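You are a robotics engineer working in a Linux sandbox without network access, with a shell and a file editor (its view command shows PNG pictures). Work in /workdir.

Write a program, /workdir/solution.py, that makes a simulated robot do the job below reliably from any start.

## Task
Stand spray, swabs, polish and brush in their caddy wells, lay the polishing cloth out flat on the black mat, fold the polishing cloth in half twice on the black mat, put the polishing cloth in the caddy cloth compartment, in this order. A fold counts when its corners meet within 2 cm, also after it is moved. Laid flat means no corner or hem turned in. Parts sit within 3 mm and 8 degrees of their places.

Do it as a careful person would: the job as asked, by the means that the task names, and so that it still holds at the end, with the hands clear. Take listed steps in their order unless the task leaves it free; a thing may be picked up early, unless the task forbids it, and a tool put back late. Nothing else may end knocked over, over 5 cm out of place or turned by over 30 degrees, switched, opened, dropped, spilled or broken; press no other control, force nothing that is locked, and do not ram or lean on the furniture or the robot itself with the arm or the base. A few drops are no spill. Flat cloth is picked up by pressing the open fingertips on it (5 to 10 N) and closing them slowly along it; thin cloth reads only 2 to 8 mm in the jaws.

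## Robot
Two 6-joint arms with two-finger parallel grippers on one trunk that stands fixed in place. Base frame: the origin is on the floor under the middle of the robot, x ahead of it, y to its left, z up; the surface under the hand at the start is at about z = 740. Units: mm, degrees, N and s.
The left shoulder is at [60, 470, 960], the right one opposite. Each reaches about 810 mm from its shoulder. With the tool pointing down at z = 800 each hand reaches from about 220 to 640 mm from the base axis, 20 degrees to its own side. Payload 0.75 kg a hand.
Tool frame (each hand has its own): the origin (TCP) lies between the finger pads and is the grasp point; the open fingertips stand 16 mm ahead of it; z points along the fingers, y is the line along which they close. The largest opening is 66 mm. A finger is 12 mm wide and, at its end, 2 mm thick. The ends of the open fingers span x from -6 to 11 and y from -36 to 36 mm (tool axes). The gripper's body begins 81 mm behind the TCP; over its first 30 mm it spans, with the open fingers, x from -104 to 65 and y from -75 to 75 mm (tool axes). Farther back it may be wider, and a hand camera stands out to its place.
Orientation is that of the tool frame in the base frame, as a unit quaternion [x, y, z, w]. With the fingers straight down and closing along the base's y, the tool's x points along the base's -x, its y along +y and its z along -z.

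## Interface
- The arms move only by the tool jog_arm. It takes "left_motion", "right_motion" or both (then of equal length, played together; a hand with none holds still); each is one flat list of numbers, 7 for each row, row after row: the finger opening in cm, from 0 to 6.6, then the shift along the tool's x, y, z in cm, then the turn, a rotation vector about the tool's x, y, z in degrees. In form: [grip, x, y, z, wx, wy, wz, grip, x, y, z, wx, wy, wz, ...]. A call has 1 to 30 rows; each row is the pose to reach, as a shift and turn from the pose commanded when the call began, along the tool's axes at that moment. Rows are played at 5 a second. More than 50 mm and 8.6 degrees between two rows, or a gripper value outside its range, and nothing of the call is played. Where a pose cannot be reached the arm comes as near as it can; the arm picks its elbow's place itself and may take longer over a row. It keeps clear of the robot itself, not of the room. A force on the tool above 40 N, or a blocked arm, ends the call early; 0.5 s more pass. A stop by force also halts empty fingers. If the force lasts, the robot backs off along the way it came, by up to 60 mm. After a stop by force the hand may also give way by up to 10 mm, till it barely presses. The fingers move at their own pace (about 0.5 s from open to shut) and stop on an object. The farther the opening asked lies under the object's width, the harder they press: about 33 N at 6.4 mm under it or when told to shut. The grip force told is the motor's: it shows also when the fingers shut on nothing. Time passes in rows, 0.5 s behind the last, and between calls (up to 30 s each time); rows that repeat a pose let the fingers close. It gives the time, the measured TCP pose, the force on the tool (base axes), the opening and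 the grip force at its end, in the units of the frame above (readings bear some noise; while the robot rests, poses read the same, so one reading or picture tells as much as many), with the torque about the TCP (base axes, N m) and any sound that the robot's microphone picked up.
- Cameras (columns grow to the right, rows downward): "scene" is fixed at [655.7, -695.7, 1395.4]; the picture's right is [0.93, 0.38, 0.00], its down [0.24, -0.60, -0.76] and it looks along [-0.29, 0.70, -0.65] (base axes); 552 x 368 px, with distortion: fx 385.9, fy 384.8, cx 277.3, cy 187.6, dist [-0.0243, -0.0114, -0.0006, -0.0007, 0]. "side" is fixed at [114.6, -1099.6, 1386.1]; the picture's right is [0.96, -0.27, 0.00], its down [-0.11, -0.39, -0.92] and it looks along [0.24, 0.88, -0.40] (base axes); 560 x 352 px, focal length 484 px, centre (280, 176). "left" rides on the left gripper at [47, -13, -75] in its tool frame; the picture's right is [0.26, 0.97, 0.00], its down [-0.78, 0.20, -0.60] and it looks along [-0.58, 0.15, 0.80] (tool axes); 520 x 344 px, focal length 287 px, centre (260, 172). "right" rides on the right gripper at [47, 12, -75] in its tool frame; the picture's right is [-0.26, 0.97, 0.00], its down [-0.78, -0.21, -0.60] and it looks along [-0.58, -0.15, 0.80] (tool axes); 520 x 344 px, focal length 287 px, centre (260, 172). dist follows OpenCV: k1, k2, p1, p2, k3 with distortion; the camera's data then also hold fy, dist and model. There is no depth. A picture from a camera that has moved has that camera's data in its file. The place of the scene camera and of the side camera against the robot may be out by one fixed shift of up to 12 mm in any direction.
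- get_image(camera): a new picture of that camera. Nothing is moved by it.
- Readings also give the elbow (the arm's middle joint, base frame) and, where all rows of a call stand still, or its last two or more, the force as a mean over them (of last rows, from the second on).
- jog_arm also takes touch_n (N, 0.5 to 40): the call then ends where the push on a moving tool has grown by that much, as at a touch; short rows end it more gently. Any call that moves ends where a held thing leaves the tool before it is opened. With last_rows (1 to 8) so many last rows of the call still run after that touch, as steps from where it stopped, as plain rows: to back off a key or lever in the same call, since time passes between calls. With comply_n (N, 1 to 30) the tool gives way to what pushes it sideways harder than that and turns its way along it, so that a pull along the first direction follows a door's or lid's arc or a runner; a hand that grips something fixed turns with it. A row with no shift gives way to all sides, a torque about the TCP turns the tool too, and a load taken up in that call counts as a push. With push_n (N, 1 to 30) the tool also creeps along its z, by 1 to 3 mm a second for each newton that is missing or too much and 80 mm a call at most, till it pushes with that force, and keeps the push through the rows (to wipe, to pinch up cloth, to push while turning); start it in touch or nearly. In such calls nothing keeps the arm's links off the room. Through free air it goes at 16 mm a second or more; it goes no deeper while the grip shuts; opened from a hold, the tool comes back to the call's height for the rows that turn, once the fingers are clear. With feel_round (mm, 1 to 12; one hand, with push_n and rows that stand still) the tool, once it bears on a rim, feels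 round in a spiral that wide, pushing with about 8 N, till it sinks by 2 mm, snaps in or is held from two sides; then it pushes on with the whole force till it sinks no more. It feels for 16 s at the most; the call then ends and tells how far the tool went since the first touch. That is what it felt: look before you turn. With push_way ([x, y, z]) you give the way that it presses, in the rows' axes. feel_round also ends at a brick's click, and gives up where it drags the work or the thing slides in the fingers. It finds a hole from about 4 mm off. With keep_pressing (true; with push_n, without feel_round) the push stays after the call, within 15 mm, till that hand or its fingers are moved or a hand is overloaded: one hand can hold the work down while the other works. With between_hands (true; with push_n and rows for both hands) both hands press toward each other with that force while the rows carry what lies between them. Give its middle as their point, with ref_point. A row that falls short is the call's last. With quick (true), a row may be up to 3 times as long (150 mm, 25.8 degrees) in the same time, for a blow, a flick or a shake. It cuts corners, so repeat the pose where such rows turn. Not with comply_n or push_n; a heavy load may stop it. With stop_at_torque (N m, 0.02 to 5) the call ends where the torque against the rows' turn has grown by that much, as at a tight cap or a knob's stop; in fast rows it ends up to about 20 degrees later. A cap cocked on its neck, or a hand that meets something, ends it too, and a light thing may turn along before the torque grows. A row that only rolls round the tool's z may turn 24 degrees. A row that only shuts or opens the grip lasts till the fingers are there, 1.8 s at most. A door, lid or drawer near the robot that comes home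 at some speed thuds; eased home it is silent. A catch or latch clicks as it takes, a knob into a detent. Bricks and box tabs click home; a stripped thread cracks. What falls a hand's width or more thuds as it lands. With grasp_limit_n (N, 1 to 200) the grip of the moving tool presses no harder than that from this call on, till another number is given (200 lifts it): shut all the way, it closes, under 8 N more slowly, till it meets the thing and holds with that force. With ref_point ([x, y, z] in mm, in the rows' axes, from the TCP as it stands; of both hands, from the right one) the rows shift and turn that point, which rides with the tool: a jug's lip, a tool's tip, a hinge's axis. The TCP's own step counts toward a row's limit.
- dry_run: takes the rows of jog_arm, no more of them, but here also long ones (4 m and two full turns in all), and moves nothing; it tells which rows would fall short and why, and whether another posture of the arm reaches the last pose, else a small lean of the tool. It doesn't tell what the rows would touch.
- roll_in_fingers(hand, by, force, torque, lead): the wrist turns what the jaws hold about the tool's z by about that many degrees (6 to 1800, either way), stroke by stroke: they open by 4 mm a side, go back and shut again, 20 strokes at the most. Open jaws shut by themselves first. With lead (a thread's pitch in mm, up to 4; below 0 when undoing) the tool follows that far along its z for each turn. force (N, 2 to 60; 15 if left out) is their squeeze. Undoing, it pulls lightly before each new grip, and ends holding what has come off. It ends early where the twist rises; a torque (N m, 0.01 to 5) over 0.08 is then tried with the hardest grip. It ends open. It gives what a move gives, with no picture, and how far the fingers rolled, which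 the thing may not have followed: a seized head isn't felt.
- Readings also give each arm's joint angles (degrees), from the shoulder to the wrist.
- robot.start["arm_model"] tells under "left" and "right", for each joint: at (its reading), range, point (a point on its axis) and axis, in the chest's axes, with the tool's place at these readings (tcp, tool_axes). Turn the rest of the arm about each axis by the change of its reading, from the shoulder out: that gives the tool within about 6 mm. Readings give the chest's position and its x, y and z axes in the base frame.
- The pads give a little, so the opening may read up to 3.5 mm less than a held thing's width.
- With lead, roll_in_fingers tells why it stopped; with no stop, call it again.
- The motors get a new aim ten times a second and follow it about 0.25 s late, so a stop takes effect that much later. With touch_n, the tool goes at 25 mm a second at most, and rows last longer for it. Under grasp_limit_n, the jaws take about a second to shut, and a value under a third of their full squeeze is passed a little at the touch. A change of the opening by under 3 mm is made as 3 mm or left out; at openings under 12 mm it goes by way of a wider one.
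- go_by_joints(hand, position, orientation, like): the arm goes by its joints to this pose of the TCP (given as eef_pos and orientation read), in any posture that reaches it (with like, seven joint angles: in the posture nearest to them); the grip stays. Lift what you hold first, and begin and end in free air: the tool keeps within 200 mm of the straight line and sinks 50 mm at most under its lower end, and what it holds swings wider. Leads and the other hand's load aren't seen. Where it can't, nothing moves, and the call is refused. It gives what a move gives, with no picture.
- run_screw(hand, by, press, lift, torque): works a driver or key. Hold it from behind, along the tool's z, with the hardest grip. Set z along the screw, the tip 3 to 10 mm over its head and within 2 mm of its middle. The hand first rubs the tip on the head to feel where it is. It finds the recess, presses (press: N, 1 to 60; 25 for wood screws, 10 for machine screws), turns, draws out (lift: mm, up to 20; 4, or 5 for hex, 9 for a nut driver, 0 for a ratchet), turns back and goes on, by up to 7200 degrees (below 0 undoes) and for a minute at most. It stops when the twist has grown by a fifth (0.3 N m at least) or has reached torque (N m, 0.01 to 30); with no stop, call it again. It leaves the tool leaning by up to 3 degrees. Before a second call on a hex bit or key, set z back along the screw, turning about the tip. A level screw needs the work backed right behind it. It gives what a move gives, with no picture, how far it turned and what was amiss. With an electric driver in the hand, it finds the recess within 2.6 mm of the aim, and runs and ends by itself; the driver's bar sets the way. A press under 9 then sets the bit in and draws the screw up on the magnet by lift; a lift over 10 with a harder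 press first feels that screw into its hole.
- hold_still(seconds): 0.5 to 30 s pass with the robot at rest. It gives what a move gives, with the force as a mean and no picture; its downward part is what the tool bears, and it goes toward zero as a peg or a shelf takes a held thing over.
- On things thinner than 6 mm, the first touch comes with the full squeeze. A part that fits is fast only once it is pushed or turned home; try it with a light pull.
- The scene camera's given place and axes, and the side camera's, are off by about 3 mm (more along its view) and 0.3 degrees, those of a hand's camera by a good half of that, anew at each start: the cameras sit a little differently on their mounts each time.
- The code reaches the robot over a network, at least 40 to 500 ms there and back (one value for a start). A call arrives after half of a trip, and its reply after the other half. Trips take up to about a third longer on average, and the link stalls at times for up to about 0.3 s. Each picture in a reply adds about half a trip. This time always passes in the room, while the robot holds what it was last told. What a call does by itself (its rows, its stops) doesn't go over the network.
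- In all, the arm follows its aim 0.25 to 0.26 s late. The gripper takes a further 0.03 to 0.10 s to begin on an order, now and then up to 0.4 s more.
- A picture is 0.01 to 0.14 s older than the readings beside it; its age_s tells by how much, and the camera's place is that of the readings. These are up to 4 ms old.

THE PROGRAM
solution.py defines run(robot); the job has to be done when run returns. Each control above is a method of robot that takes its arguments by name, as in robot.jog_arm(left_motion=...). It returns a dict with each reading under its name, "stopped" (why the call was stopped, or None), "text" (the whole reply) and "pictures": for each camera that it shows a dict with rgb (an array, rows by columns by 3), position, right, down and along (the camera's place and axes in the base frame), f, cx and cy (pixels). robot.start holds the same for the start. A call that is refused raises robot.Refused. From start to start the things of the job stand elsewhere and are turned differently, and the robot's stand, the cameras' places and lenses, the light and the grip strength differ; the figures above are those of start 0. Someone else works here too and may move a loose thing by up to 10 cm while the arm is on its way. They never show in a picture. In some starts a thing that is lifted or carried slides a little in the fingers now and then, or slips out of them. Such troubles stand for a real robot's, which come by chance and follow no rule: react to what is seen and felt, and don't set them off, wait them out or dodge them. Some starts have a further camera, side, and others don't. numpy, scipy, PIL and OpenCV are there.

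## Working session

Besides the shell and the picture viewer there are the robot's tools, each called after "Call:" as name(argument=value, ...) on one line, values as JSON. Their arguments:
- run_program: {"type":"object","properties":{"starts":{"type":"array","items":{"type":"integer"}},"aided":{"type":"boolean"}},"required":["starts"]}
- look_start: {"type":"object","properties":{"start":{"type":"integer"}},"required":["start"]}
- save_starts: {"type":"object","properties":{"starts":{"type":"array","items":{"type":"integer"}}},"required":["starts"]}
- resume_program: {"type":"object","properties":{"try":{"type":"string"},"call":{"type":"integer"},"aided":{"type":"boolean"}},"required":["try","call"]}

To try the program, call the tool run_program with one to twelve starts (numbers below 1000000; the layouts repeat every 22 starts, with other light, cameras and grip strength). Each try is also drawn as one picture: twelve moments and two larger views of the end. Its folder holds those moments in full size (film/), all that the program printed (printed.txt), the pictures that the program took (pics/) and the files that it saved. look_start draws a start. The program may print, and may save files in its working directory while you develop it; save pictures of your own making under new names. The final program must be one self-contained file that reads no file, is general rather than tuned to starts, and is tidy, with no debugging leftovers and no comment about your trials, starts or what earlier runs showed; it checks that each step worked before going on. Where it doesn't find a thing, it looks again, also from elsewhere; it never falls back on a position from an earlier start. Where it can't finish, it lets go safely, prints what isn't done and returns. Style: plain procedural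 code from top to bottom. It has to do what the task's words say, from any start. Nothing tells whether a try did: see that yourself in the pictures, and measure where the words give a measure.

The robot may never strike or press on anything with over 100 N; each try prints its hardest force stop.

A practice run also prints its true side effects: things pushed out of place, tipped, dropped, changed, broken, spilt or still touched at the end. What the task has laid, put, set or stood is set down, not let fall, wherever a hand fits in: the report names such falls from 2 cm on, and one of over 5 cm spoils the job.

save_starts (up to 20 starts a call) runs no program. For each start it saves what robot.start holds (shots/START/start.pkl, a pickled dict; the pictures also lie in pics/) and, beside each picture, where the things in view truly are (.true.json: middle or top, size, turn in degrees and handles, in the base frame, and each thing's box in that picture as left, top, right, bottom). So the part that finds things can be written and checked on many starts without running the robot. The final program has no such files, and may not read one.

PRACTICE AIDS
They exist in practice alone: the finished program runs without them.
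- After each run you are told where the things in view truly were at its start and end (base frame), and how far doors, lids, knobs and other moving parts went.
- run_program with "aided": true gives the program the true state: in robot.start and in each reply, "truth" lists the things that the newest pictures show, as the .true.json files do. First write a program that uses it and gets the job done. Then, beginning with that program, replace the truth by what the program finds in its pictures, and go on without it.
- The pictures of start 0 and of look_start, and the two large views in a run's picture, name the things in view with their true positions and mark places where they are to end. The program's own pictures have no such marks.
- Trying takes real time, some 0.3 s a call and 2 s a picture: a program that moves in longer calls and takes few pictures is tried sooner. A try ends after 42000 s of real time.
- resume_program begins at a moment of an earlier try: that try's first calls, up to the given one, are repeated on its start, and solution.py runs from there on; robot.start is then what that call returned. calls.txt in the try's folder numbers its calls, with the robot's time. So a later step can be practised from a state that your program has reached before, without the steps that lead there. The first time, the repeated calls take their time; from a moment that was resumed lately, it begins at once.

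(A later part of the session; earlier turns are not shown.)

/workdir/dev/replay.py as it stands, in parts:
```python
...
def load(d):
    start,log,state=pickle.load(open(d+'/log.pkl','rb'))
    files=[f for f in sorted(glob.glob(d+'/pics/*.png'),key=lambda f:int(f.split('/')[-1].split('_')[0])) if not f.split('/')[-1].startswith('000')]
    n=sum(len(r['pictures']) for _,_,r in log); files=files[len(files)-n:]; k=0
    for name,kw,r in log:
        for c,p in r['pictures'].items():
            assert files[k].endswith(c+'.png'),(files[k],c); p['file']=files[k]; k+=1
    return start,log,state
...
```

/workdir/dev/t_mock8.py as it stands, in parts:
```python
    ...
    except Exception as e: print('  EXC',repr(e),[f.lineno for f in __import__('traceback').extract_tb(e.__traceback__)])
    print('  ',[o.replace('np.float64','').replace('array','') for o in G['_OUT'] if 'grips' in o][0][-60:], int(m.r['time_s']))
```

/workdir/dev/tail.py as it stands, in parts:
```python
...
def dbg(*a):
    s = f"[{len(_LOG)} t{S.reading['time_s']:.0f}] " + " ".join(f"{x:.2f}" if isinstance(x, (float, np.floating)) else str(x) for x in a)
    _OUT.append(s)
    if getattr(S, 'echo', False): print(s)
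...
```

View /workdir/view/a.png

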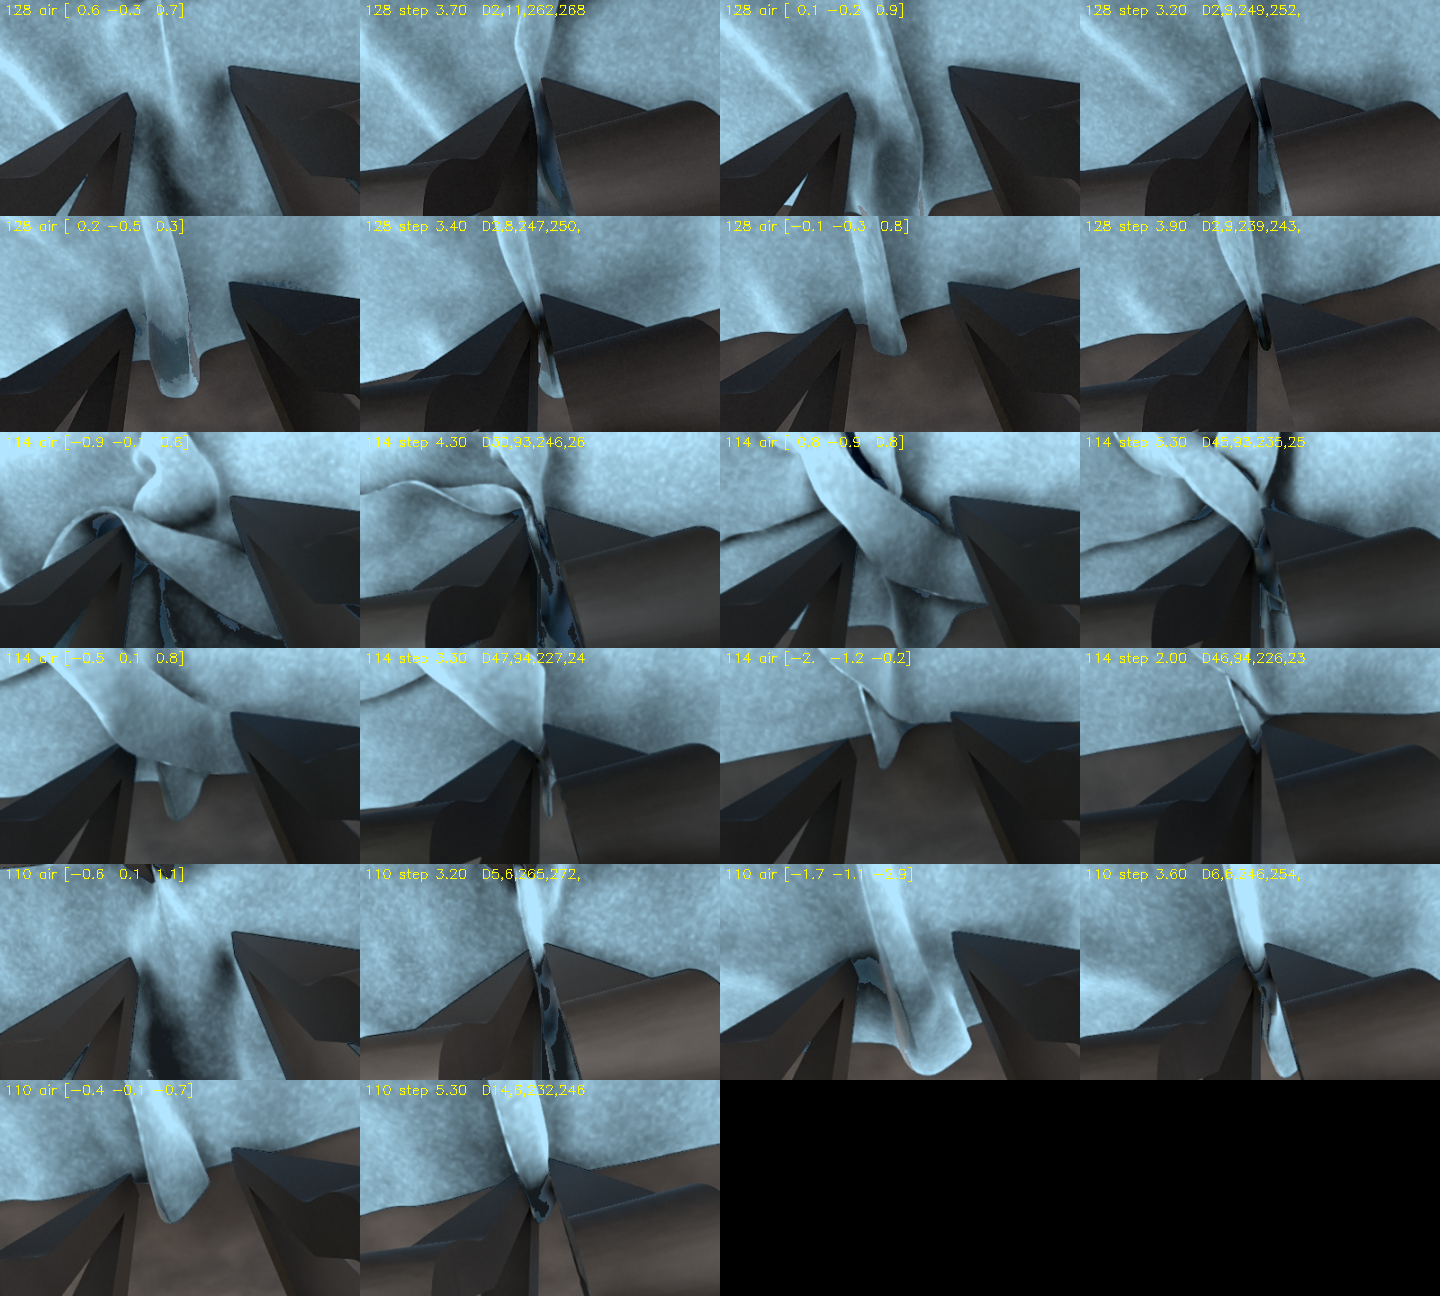

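```bash
cd /workdir
grep -e SEE -e corners -e ' hold ' -e shut -e ' lay ' -e ' hang ' -e REPLY runs/038_start101/dbg.txt | sed 's/np.float64//g; s/array//g' | cut -c1-250 | tail -n +12 | head -40
```

```text
[258 t330] SEE iron s0.98 297x307 S290,293,294,293 d3,4,2,1 h4 o0.97 D293,289,296,293,406,421 top6 | -1.62 [ 1.1 10.7] ([[632, 71, 741], [622, -225, 741], [333, -205, 741], [339, 88, 741]], 0.97, 746.0)
[301 t384] SEE iron s1.00 300x301 S291,296,295,298 d3,4,1,1 h4 o1.00 D295,292,296,299,417,418 top6 | -1.54 [ 4.8 14. ] ([[637, 79, 741], [628, -217, 741], [336, -210, 741], [342, 89, 741]], 1.0, 746.0)
[316 t407] shut [2.2, 1.9]
[323 t417] hang [1.9, 1.9] D5,12,295,298,301,293 top179 (2,150,41)(4,-146,27)(-7,-151,26)(2,147,36)
[327 t422] lay [2.2, 1.9] D2,6,297,299,300,296 top30 (3,150,2)(0,-148,5)(-4,-151,1)(1,149,1)
[345 t445] SEE fold1 s0.51 151x305 S142,298,146,300 d1,4,4,2 h2 o0.51 D1,6,295,298,298,296 top13 (4,148,2)(-1,-147,5)(-5,-150,1)(2,149,1) | -29.54 [-83.9  -7.2] ([[532, 6, 742], [382, -249, 745], [377, -249, 741], [531, 7, 741]], 0.51, 753.0)
[411 t522] shut [65.9, 6.7] D2,11,262,271,271,262 top26
[429 t552] SEE miss s0.50 158x299 S144,290,149,281 d0,9,7,3 h11 o0.49 D2,10,289,297,297,289 top14 | -28.93 [-94.5  -5.3] ([[518, 9, 743], [374, -242, 745], [365, -246, 741], [519, 8, 741]], 0.49, 754.0)
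[429 t552] corners [(([525.2,   8.5]), (0.84), 'c3:6'), (([ 378.6, -249.3]), (0.4), 'c1:8'), (([389.9,  79.3]), (0.25), ''), (([ 252.4, -170.5]), (0.24), '')]
[445 t576] shut [4.4, 3.3]
[452 t589] hang [4.1, 3.3] D2,23,285,293,294,284 top309 (1,-145,182)(-12,140,195)(9,149,189)(3,-144,183)
[456 t596] lay [4.1, 3.3] D8,44,283,298,297,285 top52 (12,-144,1)(-37,135,2)(4,153,1)(20,-144,1)
[467 t622] hold 0 9 279 ['', '']
[480 t637] SEE turn s0.41 133x292 S119,287,113,277 d4,7,13,3 h10 o0.40 D8,46,270,278,279,270 top34 | 14.04 [40.4 17.3] ([[435, 63, 741], [532, -189, 741], [491, -211, 741], [427, 60, 741]], 0.4, 774.0)
[480 t637] corners [(([429.4,  59.8]), (0.78), 'c3:2'), (([ 493.9, -212. ]), (0.54), 'c2:3')]
[496 t661] shut [3.0, 3.0]
[503 t673] hang [3.0, 2.6] D5,233,243,283,280,246 top302 (12,106,279)(-26,-40,88)(7,-174,276)(8,109,282)
[507 t681] lay [2.6, 2.6] D11,211,236,291,288,240 top40 (-41,113,3)(128,-54,1)(-45,-175,13)(-43,116,14)
[517 t701] hold 0 0.64 295 ['c3:2', 'c2:3']
[530 t716] SEE spread s0.52 196x303 S119,282,128,293 d7,32,11,15 h19 o0.51 D17,216,238,290,300,241 top34 | -3.37 [-98.5   9.3] ([[342, 84, 741], [483, -108, 741], [293, -212, 741], [327, 76, 741]], 0.51, 774.0)
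[530 t716] corners [(([ 296.6, -215. ]), (0.23), 'c2:4'), (([ 415.2, -212.6]), (0.21), ''), (([500.9, -92.1]), (0.18), 'c1:23'), (([330.3,  75.2]), (0.09), 'c3:3'), (([ 488.3, -110.4]), (0.08), 'c1:5')]
[546 t732]    REPLY stopped in row 7 (right hand): the held thing left the tool; the commanded pose is now the measured one []
[547 t736]    REPLY stopped in row 1 (left hand): the held thing left the tool; the commanded pose is now the measured one []
[548 t743] shut [3.7, 2.6]
[555 t756] hang [3.3, 1.9] D16,232,234,272,284,226 top302 (7,-111,272)(-28,35,91)(3,174,275)(17,-98,269)
[559 t764] lay [3.3, 1.9] D16,176,182,271,283,165 top46 (-28,-111,16)(79,36,1)(-33,173,15)(-18,-98,13)
[570 t779] hold 0 0.06 280 ['c3:17', 'c2:4']
[583 t794] SEE turn s0.39 150x307 S110,293,90,270 d4,4,8,81 h22 o0.40 D25,170,188,281,293,165 top40 | 12.30 [29.  46.8] ([[518, 118, 749], [449, -57, 741], [576, -170, 744], [499, 101, 744]], 0.4, 780.0)
[583 t794] corners [(([454.5, 109.4]), (0.54), ''), (([417. ,  -4.1]), (0.28), ''), (([ 492.9, -159.7]), (0.2), '')]
[599 t814] shut [2.6, 2.2]
[606 t826] hang [2.2, 2.2] D51,118,205,293,301,189 top306 (18,124,244)(-36,-67,189)(12,-175,204)(7,118,194)
[610 t835] lay [2.2, 2.2] D33,128,179,292,292,187 top38 (-9,116,17)(-37,-60,1)(23,-174,2)(22,118,4)
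[620 t851] hold 0 0.15 295 ['', '']
[633 t866] SEE spread s0.45 147x301 S107,289,144,292 d25,4,2,5 h14 o0.45 D41,133,177,289,291,187 top29 | -6.91 [-122.1   -2.7] ([[402, 54, 760], [350, -115, 742], [405, -237, 741], [440, 50, 744]], 0.45, 769.0)
[633 t866] corners [(([ 411.2, -240.8]), (0.79), 'c2:7'), (([447.8,  50.5]), (0.69), 'c3:7'), (([299.6,  69.2]), (0.23), ''), (([ 302.5, -230.5]), (0.18), '')]
[649 t890] shut [3.0, 2.6]
[656 t902] hang [2.2, 2.2] D267,220,271,287,375,359 top298 (-38,-131,22)(20,133,56)(6,143,276)(12,-144,285)
[660 t910] lay [2.2, 2.2] D269,235,277,285,389,364 top39 (143,-137,1)(109,137,29)(-127,143,17)(-125,-142,27)
[671 t931] hold 1 0.33 295 ['c2:7', 'c3:7']
```

```bash
cd /workdir && cat dev/replay.py | head -40; cat dev/t_policy.py | head -40; cat > dev/t_single.py <<'E'
import sys,re,glob,pickle,numpy as np,collections
for d in sorted(sum([glob.glob('runs/%s_start*'%r) for r in sys.argv[1:]],[])):
    try: L=open(d+'/dbg.txt').read().split('\n'); log=pickle.load(open(d+'/log.pkl','rb'))[1]
    except Exception: continue
    out=[]
    for i,l in enumerate(L):
        if '] hang ' in l and 'top' in l and int(re.search(r'top(\d+)',l)[1])>250:
            s=[x for x in L[:i] if '] shut' in x][-1]; k=int(s[1:s.index(' ')]); kh=int(l[1:l.index(' ')])
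            w=lambda k,h:log[k-1][2][h+'_grip_width']
            z=[int(v) for v in re.findall(r',(-?\d+)\)',l)]
            out.append('%d:'%sum(v>235 for v in z)+'|'.join('%d,%d,%d'%tuple(round(10*w(j,h)) for j in (k,k+2,kh-1)) for h in('left','right')))
    print(d[5:].replace('start',''),' '.join(out))
E
python dev/t_single.py 036 038 | cut -c1-200
```

```text
"""exec-able helpers: load a run's log and replay a program against it"""
import pickle,glob,cv2,numpy as np,sys
class EndOfLog(BaseException): pass
def load(d):
    start,log,state=pickle.load(open(d+'/log.pkl','rb'))
    files=[f for f in sorted(glob.glob(d+'/pics/*.png'),key=lambda f:int(f.split('/')[-1].split('_')[0])) if not f.split('/')[-1].startswith('000')]
    n=sum(len(r['pictures']) for _,_,r in log); files=files[len(files)-n:]; k=0
    for name,kw,r in log:
        for c,p in r['pictures'].items():
            assert files[k].endswith(c+'.png'),(files[k],c); p['file']=files[k]; k+=1
    return start,log,state
def rgb(p):
    if 'rgb' not in p: p=dict(p,rgb=cv2.imread(p['file'])[...,::-1].copy())
    return p
class Replay:
    class Refused(Exception): pass
    def __init__(s,d,stop=None): s.start,s.log,s.state=load(d); s.i=0; s.stop=stop or len(s.log)
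    def __getattr__(s,name):
        def call(**kw):
            if s.i>=s.stop: raise EndOfLog
            n,k,r=s.log[s.i]
            if n!=name or k.get('camera')!=kw.get('camera'): print('diverged at',s.i,n,name); raise EndOfLog
            s.i+=1; return dict(r,pictures={c:rgb(p) for c,p in r['pictures'].items()})
        return call
def views_of(d,G,names=None,final=True,span=(0,10**9)):
    """yields (call number, view, reading, truth) using the run's final calibration"""
    start,log,state=load(d); S=G['S']; G['begin'](G['SimpleNamespace'](start=start))
    S.caddy_known=True
    for k in ('x','covariance','calibrated','balance'):
        if k in state: setattr(S,k,state[k])
    for i,(n,kw,r) in enumerate(log):
        if 'left_eef_pos' in r: S.reading=r
        for c,p in r['pictures'].items():
            if (names is None or c in names) and span[0]<=i+1<=span[1]: yield i+1,G['make_view'](c,rgb(p)),S.reading,{t['name']:t for t in r.get('truth',[])}
"""t_policy.py states.pkl : draws what open_up would do"""
import sys,pickle,numpy as np,cv2,time
OUT=[]; G={'dbg':lambda *a:OUT.append(a),'V':{'taut':12}}; exec(''.join(open(f'src/{n}.py').read() for n in ('a_core','c_see','c_hands','d_cloth')),G); S=G['S']; tiles=[]; R={}
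G.update(pinch=lambda c,g,*a,**k:R.update(grips=g) or True,drag_lay=lambda g,e,*a:R.update(ends=e),smooth_out=lambda e:0,carry=lambda *a:0,let_go=lambda *a,**k:R.update(ends={'x':(0,0,1.73)}),true_corner=lambda *a:'')
for d,k,last,c,cs,t,x in pickle.load(open(sys.argv[1],'rb')):
    if c.share>0.9 or (last=='hang' and k%3) or last=='stow' or (last=='fold1' and 'start3' not in d): continue
    S.x=x; G['find_corners']=lambda c:cs; R.clear(); OUT.clear(); t0=time.time()
    S.held=[G['on_mat'](25,G['best_y'](28)+y) for y in (-138,138)] if last=='spread' else list(G['fit_box'](c,-0.5).corners[::3]) if last=='fold1' else []
    try: step=G['open_up'](c,[] if last=='-' else [last],np.random.default_rng(0))
    except G['Unfinished']: step='NONE'
    h=[o for o in OUT if o[0]=='hold']; sc=0.42; im=np.zeros((180,180,3),np.uint8); P=lambda p:np.int32(90+(c.middle-np.asarray(p)[...,:2])[...,::-1]*sc)
    cv2.fillPoly(im,[P(c.edge)],(130,110,80))
    for i,p in enumerate(t['own_corners']): cv2.putText(im,str(i),tuple(P(p)+[-3,4]),0,0.4,(80,80,255),1)
    for hand,(xy,yaw,lean) in R.get('grips',{}).items():
        u=16*G['direction'](yaw+np.pi/2); cv2.line(im,tuple(P(xy-u)),tuple(P(xy+u)),(0,255,0) if hand=='left' else (255,0,255),2)
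    cv2.putText(im,f"{d.split('start')[-1]}/{k} {step} "+(f"{h[0][1]} {h[0][2]:.2f}" if h else ''),(1,10),0,0.38,(0,255,255),1)
    cv2.putText(im,' '.join('%d'%np.degrees(g[2]) for key in R for g in R[key].values()),(1,176),0,0.38,(255,255,255),1); tiles.append(im)
cols=11; tiles+=[tiles[0]*0]*(-len(tiles)%cols); print(len(tiles))
cv2.imwrite('view/a.png',np.vstack([np.hstack(tiles[i:i+cols]) for i in range(0,len(tiles),cols)]))
036_66 2:32,26,27|27,26,26 0:75,24,22|71,42,0 1:51,41,39|19,19,19 1:41,31,31|19,19,17 1:24,22,22|29,20,20
036_67 2:31,27,29|34,27,27
036_69 2:17,17,16|25,25,23 1:659,659,659|17,16,17 1:21,21,21|21,21,22 2:36,29,27|26,25,23 2:26,26,26|20,18,18
036_72 2:22,22,22|18,18,18 1:659,659,659|25,11,0 1:86,83,86|18,18,18 2:25,22,22|18,18,14 2:22,22,22|18,18,18 2:22,22,22|18,18,18 2:22,18,18|22,22,22 2:29,29,29|22,22,22
036_73 2:20,20,20|20,20,20
036_76 2:26,24,24|28,28,26 3:658,658,658|18,16,16 2:16,16,16|74,64,32 2:26,24,26|38,34,32
036_79 2:21,19,21|21,21,21 1:654,654,654|30,18,18 2:30,30,29|18,18,18 2:29,29,29|19,19,19 2:22,22,21|19,19,19 2:26,24,24|26,26,26
036_81 2:20,16,16|20,20,20
036_83 2:22,22,22|25,25,25 3:78,25,22|60,35,35 2:85,80,72|22,22,22 2:22,22,22|20,20,20 2:25,25,25|30,28,28
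036_84 2:29,28,28|28,26,26
036_85 2:29,29,28|25,24,24 2:20,20,20|21,21,21 2:20,20,20|22,22,22 1:658,658,658|15,15,15 3:27,27,27|22,22,22 2:27,27,27|29,22,20 2:29,28,27|22,22,20 2:74,24,24|20,20,20 2:32,27,27|27,27,27
036_86 2:25,25,25|27,25,24 2:22,21,21|21,21,21 2:25,24,24|24,22,24 0:31,27,25|38,38,36 2:22,22,22|18,16,16 2:21,19,19|22,21,19 2:25,25,25|25,25,25 2:25,25,25|27,27,25 2:25,25,25|27,25,25
038_101 2:22,22,22|22,22,22 0:44,44,41|33,33,33 3:30,30,30|30,26,26 3:37,37,33|26,26,19 1:26,22,22|22,22,22 2:30,22,22|26,22,22
038_103 2:22,22,22|25,25,22
038_105 2:29,26,26|29,26,26
038_109 2:17,17,17|20,17,17 2:20,20,20|20,20,20 2:24,24,24|20,20,20 2:20,20,20|31,31,27 2:20,20,20|20,20,20 2:20,20,20|20,20,20 2:34,34,34|24,20,20 2:27,24,24|20,20,20 1:37,37,37|24,24,20
038_88 2:17,17,17|17,13,10
038_89 2:26,24,24|26,26,24
038_90 2:22,22,20|20,20,20
038_91 2:18,17,18|23,22,21
038_93 2:21,19,19|18,16,16 3:22,22,19|19,19,19 1:22,22,22|16,16,16 1:25,25,25|31,31,31 2:39,34,34|36,18,18 2:24,24,24|42,30,21 2:25,24,24|18,18,18 2:24,24,24|29,27,27 2:82,76,72|81,79,79 2:38,38,38|42
038_95 2:25,25,25|25,25,23
038_97 2:24,21,24|28,24,24
038_99 2:25,25,22|22,22,22
```

```bash
cd /workdir && X=hold python dev/sum.py runs/036_start{72,79,83,85,86} runs/038_start{93,101} | sed -E 's/ (shut|thick|TRY)[^;]*;//g; s/ \([-0-9,()]*\)//; s/ o[01]\.[0-9]*//' | awk '/==/{print;on=0;next} /fold1|turn/{on=1} on{print}' | cut -c1-150
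```

```text
== 036_start72 {lift=26,wide=11} real 4205 
 460 fold1 s0.50 153x305 S141,301,141,292 d0,4,10,3 h5 D6,5,295,296,292,300 top11 |
 508 miss s0.50 155x297 S146,294,148,283 d3,3,5,4 h8 D4,5,288,291,287,292 top15 |
 570 fold2 s0.28 156x172 S144,160,150,147 d5,4,14,3 h4 D17,7,29,17,32,16 top17 | LOSTr;
 616 unfold s0.33 149x267 S97,251,58,250 d6,44,18,33 h7 D81,149,136,60,33,209 top47 | hold 0 0.49 295 ['','c1:5'];
 666 spread s0.72 288x293 S283,282,143,290 d9,6,17,12 h13 D282,286,285,94,254,376 top31 | hold 2 0.18 280 ['c0:6','c3:11'];
 717 turn s0.93 287x300 S272,285,268,296 d7,9,10,3 h5 D283,296,271,267,402,388 top15 | hold 1 0.18 280 ['c2:19','c1:3'];
 762 turn s0.90 275x300 S264,295,246,290 d5,6,15,11 h5 D287,288,249,229,374,374 top24 | hold 0 0.08 280 ['c3:16','c0:6'];
 808 turn s0.82 255x304 S225,297,239,297 d22,3,1,7 h4 D279,290,181,206,366,320 top26 | hold 0 0.07 280 ['c2:24','c1:20'];
 854 turn s0.75 233x304 S207,301,226,296 d4,4,4,3 h8 D287,285,140,180,342,311 top22 | LOSTr; hold 0 1.05 295 ['c3:21',''];
== 036_start79 {lift=26,wide=8} real 3833 
 455 fold1 s0.50 154x303 S142,299,146,296 d1,9,4,2 h6 D1,9,296,297,297,297 top15 |
 505 miss s0.49 156x297 S153,275,143,289 d1,18,4,5 h11 D9,26,266,292,284,273 top18 |
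 568 fold2 s0.28 166x164 S148,126,160,145 d6,11,25,6 h7 D18,39,11,10,28,28 top23 |
 614 unfold s0.52 173x386 S96,308,176,287 d9,7,137,1 h32 D214,271,111,175,380,106 top23 | hold 0 0.52 295 ['','c2:12'];
 665 spread s0.77 292x301 S290,261,190,303 d1,5,21,0 h8 D258,291,111,285,371,271 top39 | hold 1 0.11 280 ['c3:12','c0:8'];
 696 turn s0.79 295x299 S290,265,189,304 d1,8,22,0 h5 D253,292,104,288,367,273 top20 | hold 0 0.19 280 ['',''];
 747 turn s0.69 255x306 S247,269,203,291 d8,7,3,17 h22 D290,266,203,225,375,324 top27 | LOSTr; hold 0 1.03 295 ['c0:2','c3:5'];
 798 spread s0.94 287x302 S271,299,272,295 d9,3,5,6 h7 D295,295,270,270,399,400 top16 |
 837 draw s0.98 302x300 S290,287,289,294 d9,1,4,7 h10 D295,286,288,288,408,409 top11 | hold 0 9 280 ['c0:5','c3:7'];
== 036_start83 {lift=22,wide=8} real 4057 
 409 fold1 s0.50 153x302 S146,295,146,297 d1,9,3,1 h6 D2,13,295,297,298,294 top13 |
 460 miss s0.49 155x296 S147,290,147,286 d1,8,4,2 h10 D3,14,289,293,293,288 top14 |
 526 fold2 s0.29 173x164 S151,156,146,145 d3,6,29,4 h11 D7,42,9,43,50,2 top17 |
 554 miss s0.28 172x160 S152,155,146,145 d4,4,27,4 h11 D7,46,7,43,50,3 top18 |
 583 miss s0.28 173x159 S152,151,148,145 d4,5,25,3 h11 D6,48,8,48,54,2 top18 |
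 611 miss s0.28 173x160 S153,152,148,144 d4,5,24,3 h12 D6,47,9,48,54,3 top18 | stopped in row 5 (right hand): the arm was b; stopped in row 5 (left ha
 665 spread s0.21 155x199 S103,195,154,125 d6,4,2,7 h35 D146,136,63,48,187,103 top42 | OOR; hold 1 0.01 295 ['c0:14',''];
 697 turn s0.21 148x194 S109,193,144,126 d1,0,1,7 h30 D144,137,66,54,192,97 top42 | hold 1 0.02 295 ['','c2:12'];
 747 spread s0.77 275x303 S271,295,181,308 d1,1,5,15 h16 D295,265,164,266,396,289 top26 | LOSTr; hold 1 0.09 280 ['c3:13','c0:10'];
 798 turn s0.87 270x298 S262,291,259,286 d5,3,0,12 h9 D290,285,260,259,390,384 top28 | hold 0 0.33 295 ['c1:5','c2:11'];
== 036_start85 {lift=26,wide=8} real 4334 
 402 turn s0.85 265x302 S238,295,243,291 d4,10,23,4 h4 D231,212,291,288,367,361 top25 | LOSTl; hold 0 0.65 295 ['c0:5','c1:9'];
 463 spread s0.95 289x301 S270,296,275,295 d4,6,2,12 h7 D267,273,296,291,405,392 top18 |
 501 draw s0.98 305x300 S288,287,291,296 d5,5,1,9 h7 D284,290,295,280,410,401 top15 | OOR;
 546 fold1 s0.50 149x305 S139,301,134,294 d2,8,8,6 h2 D15,6,296,294,299,291 top18 |
 596 miss s0.50 153x298 S144,290,138,291 d4,4,6,8 h2 D16,4,289,283,289,282 top15 | LOSTr;
 664 fold2 s0.27 165x160 S141,155,145,144 d4,8,18,3 h5 D30,2,23,25,24,24 top16 | LOSTr;
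 711 unfold s0.50 197x381 S28,375,19,376 d5,46,82,4 h11 D230,218,227,219,369,10 top25 | LOSTr; hold 0 0.05 258 ['c3:18','c0:20'];
 758 turn s0.41 247x280 S29,274,238,342 d40,25,6,28 h31 D225,213,223,204,320,11 top26 | hold 0 0.20 280 ['c2:7',''];
 808 turn s0.35 158x346 S20,326,175,262 d2,52,65,2 h30 D228,172,184,148,312,44 top26 | hold 0 0.12 295 ['',''];
 869 spread s0.74 242x302 S229,295,191,289 d7,10,2,12 h6 D246,282,206,178,351,298 top26 | hold 1 0.12 280 ['c1:4','c2:3'];
 919 turn s0.91 279x298 S257,291,270,277 d12,10,0,13 h5 D261,280,262,255,389,358 top18 | hold 0 0.17 295 ['c3:18','c0:14'];
== 036_start86 {lift=26,wide=11} real 4015 
 388 turn s0.90 278x297 S266,290,271,292 d4,3,1,4 h5 D243,243,292,281,386,366 top20 | hold 0 0.21 295 ['c0:4','c1:9'];
 439 spread s0.98 297x305 S284,293,276,291 d3,6,10,10 h5 D260,287,295,285,413,382 top26 |
 477 draw s0.99 303x302 S290,290,286,297 d4,5,6,5 h4 D270,291,297,281,417,386 top26 |
 522 fold1 s0.50 152x313 S141,295,139,295 d3,6,20,2 h11 D36,15,295,285,309,271 top27 |
 573 miss s0.45 166x279 S150,262,140,242 d3,9,31,1 h12 D38,20,276,254,279,251 top28 | hold 8 0.08 236 ['',''];
 620 turn s0.39 144x301 S103,270,134,286 d15,2,3,17 h22 D60,8,293,277,290,278 top46 | hold 0 0.25 295 ['c0:10','c2:12'];
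 652 spread s0.44 163x301 S100,289,159,292 d6,0,16,6 h14 D87,8,293,274,287,279 top42 | hold 0 0.12 295 ['c0:5','c1:13'];
 703 spread s0.94 290x302 S275,298,239,295 d12,4,23,14 h4 D227,274,295,276,396,361 top21 | hold 0 0.11 280 ['c2:12','c3:22'];
 754 turn s0.92 282x305 S267,272,248,297 d8,11,31,4 h4 D246,267,297,271,393,371 top20 | hold 0 0.36 295 ['c0:9','c1:10'];
 805 spread s0.92 279x302 S273,279,260,292 d3,10,14,4 h4 D246,272,293,275,394,374 top23 | hold 0 0.06 280 ['c0:6','c1:9'];
 856 turn s0.82 255x302 S223,296,229,284 d5,24,5,21 h7 D199,199,284,283,358,334 top24 | hold 0 0.54 295 ['c3:6','c2:9'];
== 038_start93 {count=6,hop=24,square=8} real 4301 <run_path>.Unfinished: the cloth is not folded and stowed
 187 turn s0.42 220x304 S141,298,244,150 d16,2,2,53 h50 D235,240,232,275,303,35 top33 | LOSTl; hold 0 0.13 280 ['c3:2','c2:7'];
 239 turn s0.38 190x344 S73,228,215,336 d4,5,1,28 h39 D190,228,212,260,322,37 top25 | hold 0 0.06 280 ['c0:4',''];
 290 turn s0.31 107x353 S38,332,85,316 d21,10,38,2 h20 D100,218,124,239,335,25 top28 | hold 0 0.05 280 ['','c2:22'];
 341 turn s0.30 158x302 S31,312,156,241 d1,1,61,5 h40 D88,177,128,240,305,77 top33 | hold 0 0.06 192 ['c3:22',''];
 392 turn s0.40 188x255 S105,176,183,248 d19,46,21,13 h22 D169,71,195,248,264,187 top38 | hold 0 0.04 214 ['c0:12',''];
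 438 turn s0.82 259x298 S206,290,239,294 d21,13,19,7 h5 D202,190,255,284,315,350 top23 | hold 0 0.16 280 ['c3:19','c2:22'];
 488 turn s0.79 252x298 S224,293,211,272 d31,2,29,5 h9 D191,161,259,272,341,293 top24 | OOR; hold 0 0.03 280 ['c0:4','c1:22'];
 539 turn s0.68 210x325 S195,291,208,295 d10,3,1,1 h7 D144,172,260,287,342,287 top21 | hold 0 0.81 295 ['c3:22','c2:18'];
 589 spread s0.77 249x304 S211,294,200,298 d3,29,8,13 h5 D175,188,266,289,368,291 top22 | hold 0 0.05 280 ['','c2:20'];
 639 turn s0.62 220x303 S172,299,163,298 d32,2,2,5 h11 D153,168,265,287,354,280 top29 | hold 0 0.20 280 ['c0:4','c1:16'];
 690 turn s0.77 240x319 S216,290,225,295 d13,5,0,12 h11 D186,215,260,293,362,319 top22 | hold 0 0.66 295 ['c3:5','c2:6'];
== 038_start101 {count=4,hop=18,square=8} real 3270 <run_path>.Unfinished: the cloth is not folded and stowed
 345 fold1 s0.51 151x305 S142,298,146,300 d1,4,4,2 h2 D1,6,295,298,298,296 top13 |
 429 miss s0.50 158x299 S144,290,149,281 d0,9,7,3 h11 D2,10,289,297,297,289 top14 | hold 0 9 279 ['',''];
 480 turn s0.41 133x292 S119,287,113,277 d4,7,13,3 h10 D8,46,270,278,279,270 top34 | hold 0 0.64 295 ['c3:2','c2:3'];
 530 spread s0.52 196x303 S119,282,128,293 d7,32,11,15 h19 D17,216,238,290,300,241 top34 | LOSTr; LOSTl; hold 0 0.06 280 ['c3:17','c2:4'];
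 583 turn s0.39 150x307 S110,293,90,270 d4,4,8,81 h22 D25,170,188,281,293,165 top40 | hold 0 0.15 295 ['',''];
 633 spread s0.45 147x301 S107,289,144,292 d25,4,2,5 h14 D41,133,177,289,291,187 top29 | hold 1 0.33 295 ['c2:7','c3:7'];
```

```bash
cd /workdir && cat dev/orth2.py; grep -h -H SEE runs/03[5689]_start*/dbg.txt | grep -E 'SEE (draw|iron)' | awk '{t=$0; sub(/.*top/,"",t); sub(/ .*/,"",t); if (t+0>=15) print}' | sed -E 's/runs\///; s/_start/_/; s/\/dbg.txt:\[/:/; s/\|.*//' | cut -c1-140 | head -30
```

```text
"""orth2.py out cols half scale run:call ... : enhanced top-down picture from the 4 hand pictures before that call"""
import sys,glob,re,cv2,numpy as np
sys.path.insert(0,'/workdir/dev'); from replay import *
G={'dbg':lambda *a:0}; exec(open('/workdir/src/a_core.py').read()+open('/workdir/src/c_see.py').read(),G)
out,cols,half,scale=sys.argv[1:5]; half=float(half); scale=float(scale); tiles=[]; cache={}
for a in sys.argv[5:]:
    name,calls=a.split(':'); d='/workdir/runs/'+name.replace('_','_start',1)
    for call in map(int,calls.split(',')):
        vs=list(views_of(d,G,('left','right'),span=(call-16,call)))[-4:]
        t=next((v[3]['polishing cloth'] for v in vs if 'polishing cloth' in v[3]),None)
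        c=np.array(t['centre'][:2]) if t else G['frame']('mat')[:2]
        grid=G['table_grid'](c,(half,half),1/scale)[::-1,::-1]; acc=0; ws=0
        for _,v,_,_ in vs:
            px=G['project'](v,G['at'](grid,742)); w=G['sample'](cv2.distanceTransform(np.pad(v.free,1).astype(np.uint8),cv2.DIST_L2,3)[1:-1,1:-1],px).clip(0,40)**2
            im=np.stack([G['sample'](v.rgb[...,k],px) for k in (2,1,0)],-1); m_=(G['sample'](G['cloth_colour'](v),px)>0.5)&(w>0)
            if m_.sum()>100:
                L=im.mean(2); bg=cv2.GaussianBlur(L*m_,(0,0),25*scale)/(cv2.GaussianBlur(m_*1.0,(0,0),25*scale)+1e-6); e=np.clip(170+(L/(bg+1)-1)*500,40,255); im=np.where(m_[...,None],np.stack([e,e*0.9,e*0.7],-1),im*0.6)
            acc=acc+im*w[...,None]; ws=ws+w
        im=np.ascontiguousarray((acc/(ws[...,None]+1e-6)).astype(np.uint8))
        for i,p in enumerate(t['own_corners'] if t else []):
            q=(int((c[1]+half-p[1])*scale),int((c[0]+half-p[0])*scale)); cv2.circle(im,q,2,(0,0,255),-1); cv2.putText(im,f'{i}:{p[2]-740:.0f}',q,0,0.4,(0,0,255),1)
        cv2.putText(im,f"{name} {call} {t and t['lies_open']}",(4,14),0,0.5,(0,255,255),1); tiles.append(im)
cols=int(cols); tiles+=[tiles[0]*0]*(-len(tiles)%cols)
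cv2.imwrite(out,np.vstack([np.hstack(tiles[i:i+cols]) for i in range(0,len(tiles),cols)]))
035_41:339 t385] SEE draw s0.97 301x303 S289,290,261,293 d6,4,3,32 h6 o0.96 D243,288,290,280,419,356 top15 
035_42:386 t483] SEE draw s0.89 295x303 S266,274,284,293 d6,4,4,15 h28 o0.89 D286,268,275,290,408,383 top25 
035_42:523 t690] SEE draw s0.92 296x302 S290,275,285,292 d5,3,3,12 h34 o0.92 D288,291,272,291,409,398 top25 
035_44:669 t1055] SEE draw s0.99 300x304 S273,283,294,293 d8,21,3,5 h4 o0.97 D292,267,274,290,416,376 top29 
035_48:776 t1054] SEE draw s0.86 278x296 S256,288,272,292 d6,1,3,3 h13 o0.85 D290,274,230,240,374,360 top16 
035_53:688 t924] SEE draw s0.93 295x302 S277,275,290,296 d13,4,6,6 h25 o0.92 D288,278,293,270,405,393 top25 
035_53:823 t1136] SEE draw s0.90 295x301 S250,277,289,294 d14,1,12,7 h19 o0.89 D289,251,293,277,394,390 top25 
035_56:395 t590] SEE draw s0.91 296x301 S293,281,274,297 d7,7,1,3 h30 o0.91 D277,289,278,297,409,398 top25 
035_56:531 t836] SEE draw s0.90 296x304 S293,287,264,297 d5,8,6,3 h24 o0.89 D262,290,285,298,402,401 top25 
035_56:679 t1096] SEE draw s0.89 297x303 S295,283,258,299 d6,9,5,3 h24 o0.88 D257,292,282,298,398,399 top25 
035_56:818 t1346] SEE draw s0.89 282x303 S266,283,276,299 d5,2,1,4 h20 o0.88 D276,265,285,299,403,392 top25 
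036_76:766 t1086] SEE draw s0.84 291x299 S285,295,289,257 d0,4,2,3 h29 o0.84 D274,238,283,269,370,382 top26 
036_85:346 t422] SEE draw s0.98 302x301 S289,289,264,293 d7,4,3,28 h2 o0.97 D264,287,289,285,417,378 top21 
036_85:501 t639] SEE draw s0.98 305x300 S288,287,291,296 d5,5,1,9 h7 o0.98 D284,290,295,280,410,401 top15 
036_86:342 t386] SEE draw s0.96 304x299 S293,283,257,295 d10,4,4,29 h5 o0.96 D242,290,286,281,417,357 top15 
036_86:477 t579] SEE draw s0.99 303x302 S290,290,286,297 d4,5,6,5 h4 o0.99 D270,291,297,281,417,386 top26 
039_110:212 t281] SEE draw s0.98 307x301 S288,279,291,296 d9,3,3,8 h8 o0.97 D289,288,278,294,413,400 top17 
039_116:218 t274] SEE draw s0.98 304x300 S288,278,290,294 d11,3,2,5 h9 o0.97 D289,286,278,296,409,403 top18 
```

```bash
cd /workdir && for d in 035_start41 035_start42 036_start85 036_start86; do X='hold' python dev/sum.py runs/$d | head -7 | cut -c1-170; done; python dev/orth2.py view/a.png 4 200 0.85 $(for d in 036_85 036_86; do echo $d:$(grep SEE runs/${d/_/_start}/dbg.txt | head -6 | sed -E 's/^\[([0-9]+).*/\1/' | paste -sd,); done)
```

```text
== 035_start41 {redo=0,redo1=0,by=corner,right=45.0,lift=14,wide=4} real 4466 
 211 - s0.34 181x269 S142,265,185,130 d29,9,20,6 h40 o0.35 D146,174,86,218,261,113 top44 | shut [2.4];
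 249 pull s0.46 209x274 S83,224,185,272 d83,3,19,4 h14 o0.46 D124,186,83,270,253,176 top44 | shut [3.2,2.0]; hold 0 0.91 295 0 ['','c2:9'];
 300 spread s0.84 285x304 S272,289,224,295 d5,8,5,4 h13 o0.84 D200,272,287,291,405,335 top23 |
 339 draw s0.97 301x303 S289,290,261,293 d6,4,3,32 h6 o0.96 D243,288,290,280,419,356 top15 | shut [2.4,1.9]; hold 0 9 294 58 ['c3:12',''];
 398 spread s0.55 172x307 S163,295,141,296 d12,4,3,8 h2 o0.54 D144,162,294,293,340,321 top23 | shut [1.9,2.6]; hold 1 0.33 295 0 ['c1:9','c0:6'];
 449 turn s0.94 293x303 S251,293,282,298 d8,10,15,3 h7 o0.93 D280,250,294,295,408,384 top28 | shut [2.9,3.1]; hold 0 0.14 280 0 ['c3:22','c2:10'];
== 035_start42 {redo=0,redo1=0,by=corner,right=52.0,lift=14,wide=4} real 4197 
 212 - s0.31 171x274 S127,273,34,239 d61,10,26,1 h37 o0.34 D123,180,82,209,262,89 top41 | shut [2.0];
 251 pull s0.57 253x282 S159,184,241,254 d10,1,7,57 h21 o0.57 D162,210,82,258,269,202 top37 | shut [2.0,1.6]; hold 0 0.37 295 25 ['c3:21','c2:9'];
 306 spread s0.75 234x311 S224,288,202,302 d5,7,5,7 h7 o0.75 D192,224,290,267,383,307 top20 | shut [2.0,2.4]; hold 1 0.22 295 0 ['c1:9','c0:9'];
 357 turn s0.89 276x307 S248,300,266,291 d5,3,6,12 h6 o0.90 D267,253,292,290,404,377 top22 |
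 386 draw s0.89 295x303 S266,274,284,293 d6,4,4,15 h28 o0.89 D286,268,275,290,408,383 top25 | shut [1.6,1.6]; hold 0 9 295 49 ['',''];
 443 spread s0.63 194x304 S176,296,155,301 d12,5,6,23 h3 o0.63 D159,176,296,279,346,319 top23 | shut [2.4,1.6]; hold 1 0.35 295 0 ['c1:8','c0:6'];
== 036_start85 {lift=26,wide=8} real 4334 
 209 - s0.34 181x269 S141,266,185,130 d27,9,22,6 h41 o0.35 D146,174,86,218,261,113 top44 | shut [2.2];
 247 pull s0.51 246x270 S86,222,217,279 d40,8,18,24 h17 o0.51 D160,184,85,264,254,200 top43 | shut [2.9,2.5]; hold 0 0.55 295 ['','c2:9'];
 308 spread s0.88 289x300 S273,290,252,295 d7,6,3,1 h15 o0.88 D232,271,288,289,411,352 top23 |
 346 draw s0.98 302x301 S289,289,264,293 d7,4,3,28 h2 o0.97 D264,287,289,285,417,378 top21 | shut [2.0,2.1]; hold 0 9 249 ['','c2:6'];
 402 turn s0.85 265x302 S238,295,243,291 d4,10,23,4 h4 o0.84 D231,212,291,288,367,361 top25 | LOSTl; shut [2.0,2.2]; hold 0 0.65 295 ['c0:5','c1:9'];
 463 spread s0.95 289x301 S270,296,275,295 d4,6,2,12 h7 o0.94 D267,273,296,291,405,392 top18 |
== 036_start86 {lift=26,wide=11} real 4015 
 214 - s0.31 171x274 S130,274,33,240 d58,10,27,2 h38 o0.34 D123,180,82,209,262,89 top41 | shut [2.5];
 252 pull s0.56 253x281 S172,167,239,253 d11,1,4,65 h20 o0.56 D162,208,82,258,266,204 top37 | shut [2.5,2.7]; hold 0 0.32 295 ['c3:22','c2:9'];
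 303 spread s0.88 282x309 S273,289,244,295 d4,5,5,4 h13 o0.88 D220,272,289,292,412,345 top20 |
 342 draw s0.96 304x299 S293,283,257,295 d10,4,4,29 h5 o0.96 D242,290,286,281,417,357 top15 | shut [2.2,2.1]; hold 0 9 225 ['','c2:6'];
 388 turn s0.90 278x297 S266,290,271,292 d4,3,1,4 h5 o0.90 D243,243,292,281,386,366 top20 | shut [2.5,2.4]; hold 0 0.21 295 ['c0:4','c1:9'];
 439 spread s0.98 297x305 S284,293,276,291 d3,6,10,10 h5 o0.97 D260,287,295,285,413,382 top26 |
```

View /workdir/view/a.png

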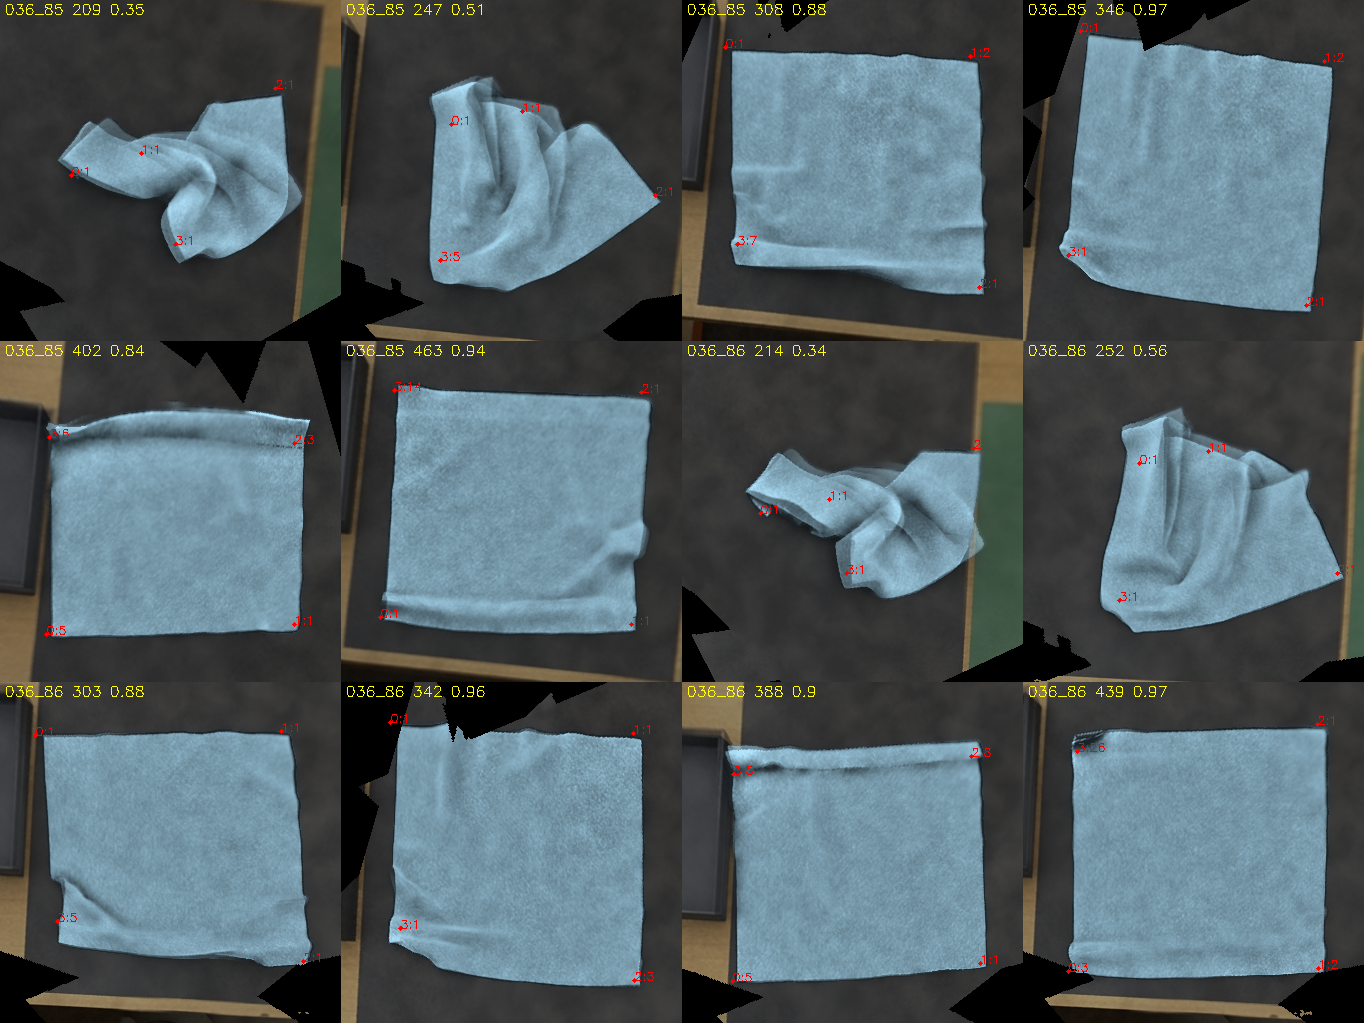

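```bash
cd /workdir && cat dev/t_maps.py; ls runs | cut -d_ -f1 | sort -u | tail -12 | paste -sd' '; ls runs/035_start44/pics | wc -l; df -h . | tail -1
```

```text
"""t_maps.py rundirs: re-maps every SEE with the present code; prints those that differ, and the first pull"""
import sys,re,cv2,numpy as np
sys.path.insert(0,'/workdir/dev'); from replay import *
G={'dbg':lambda *a:0}; exec(open('/workdir/src/a_core.py').read()+open('/workdir/src/c_see.py').read(),G)
for d in sys.argv[1:]:
    out=d[5:]; ms=list(re.finditer(r'\[(\d+) t\d+\] SEE (\S+) s([\d.]+) .* h(\d+) ',open(d+'/dbg.txt').read()))[:int(__import__('os').environ.get('N',99))]
    allv=[v for v in views_of(d,G,('left','right'),span=(0,int(ms[-1][1]))) if any(0<=int(m[1])-v[0]<36 for m in ms)]
    for m in ms:
        call=int(m[1]); vs=[v for v in allv if v[0]<=call]; n=max(k for k in (4,8,12) if len(vs)>=k and vs[-1][0]-vs[-k][0]<k*2.5+1 or k==4); vs=vs[-n:]; out+=f' n{n}'
        cl=G['map_cloth']([v[1] for v in vs]); box=G['fit_box'](cl,G['frame']('mat')[2])
        out+=f' | {m[2]} {m[3]}>{cl.share:.2f} h{m[4]}>{box.hollow:.0f} u{len(cl.unseen)}'
        if m[2]=='-':
            t=next(v[3]['polishing cloth'] for v in vs if 'polishing cloth' in v[3]); c3=np.array(t['own_corners'][3][:2])
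            out+=str([((c.point-c3).round().astype(int).tolist(),round(float(c.quality),2),int(np.degrees(c.bisector))) for c in sorted(G['find_corners'](cl),key=lambda c:-c.quality) if G['unit'](cl.middle-c.point)[0]>0.65])
    print(out)
028 029 030 031 032 033 034 035 036 037 038 039
490
/dev/vda        252G  8.7G   73G  11% /
```

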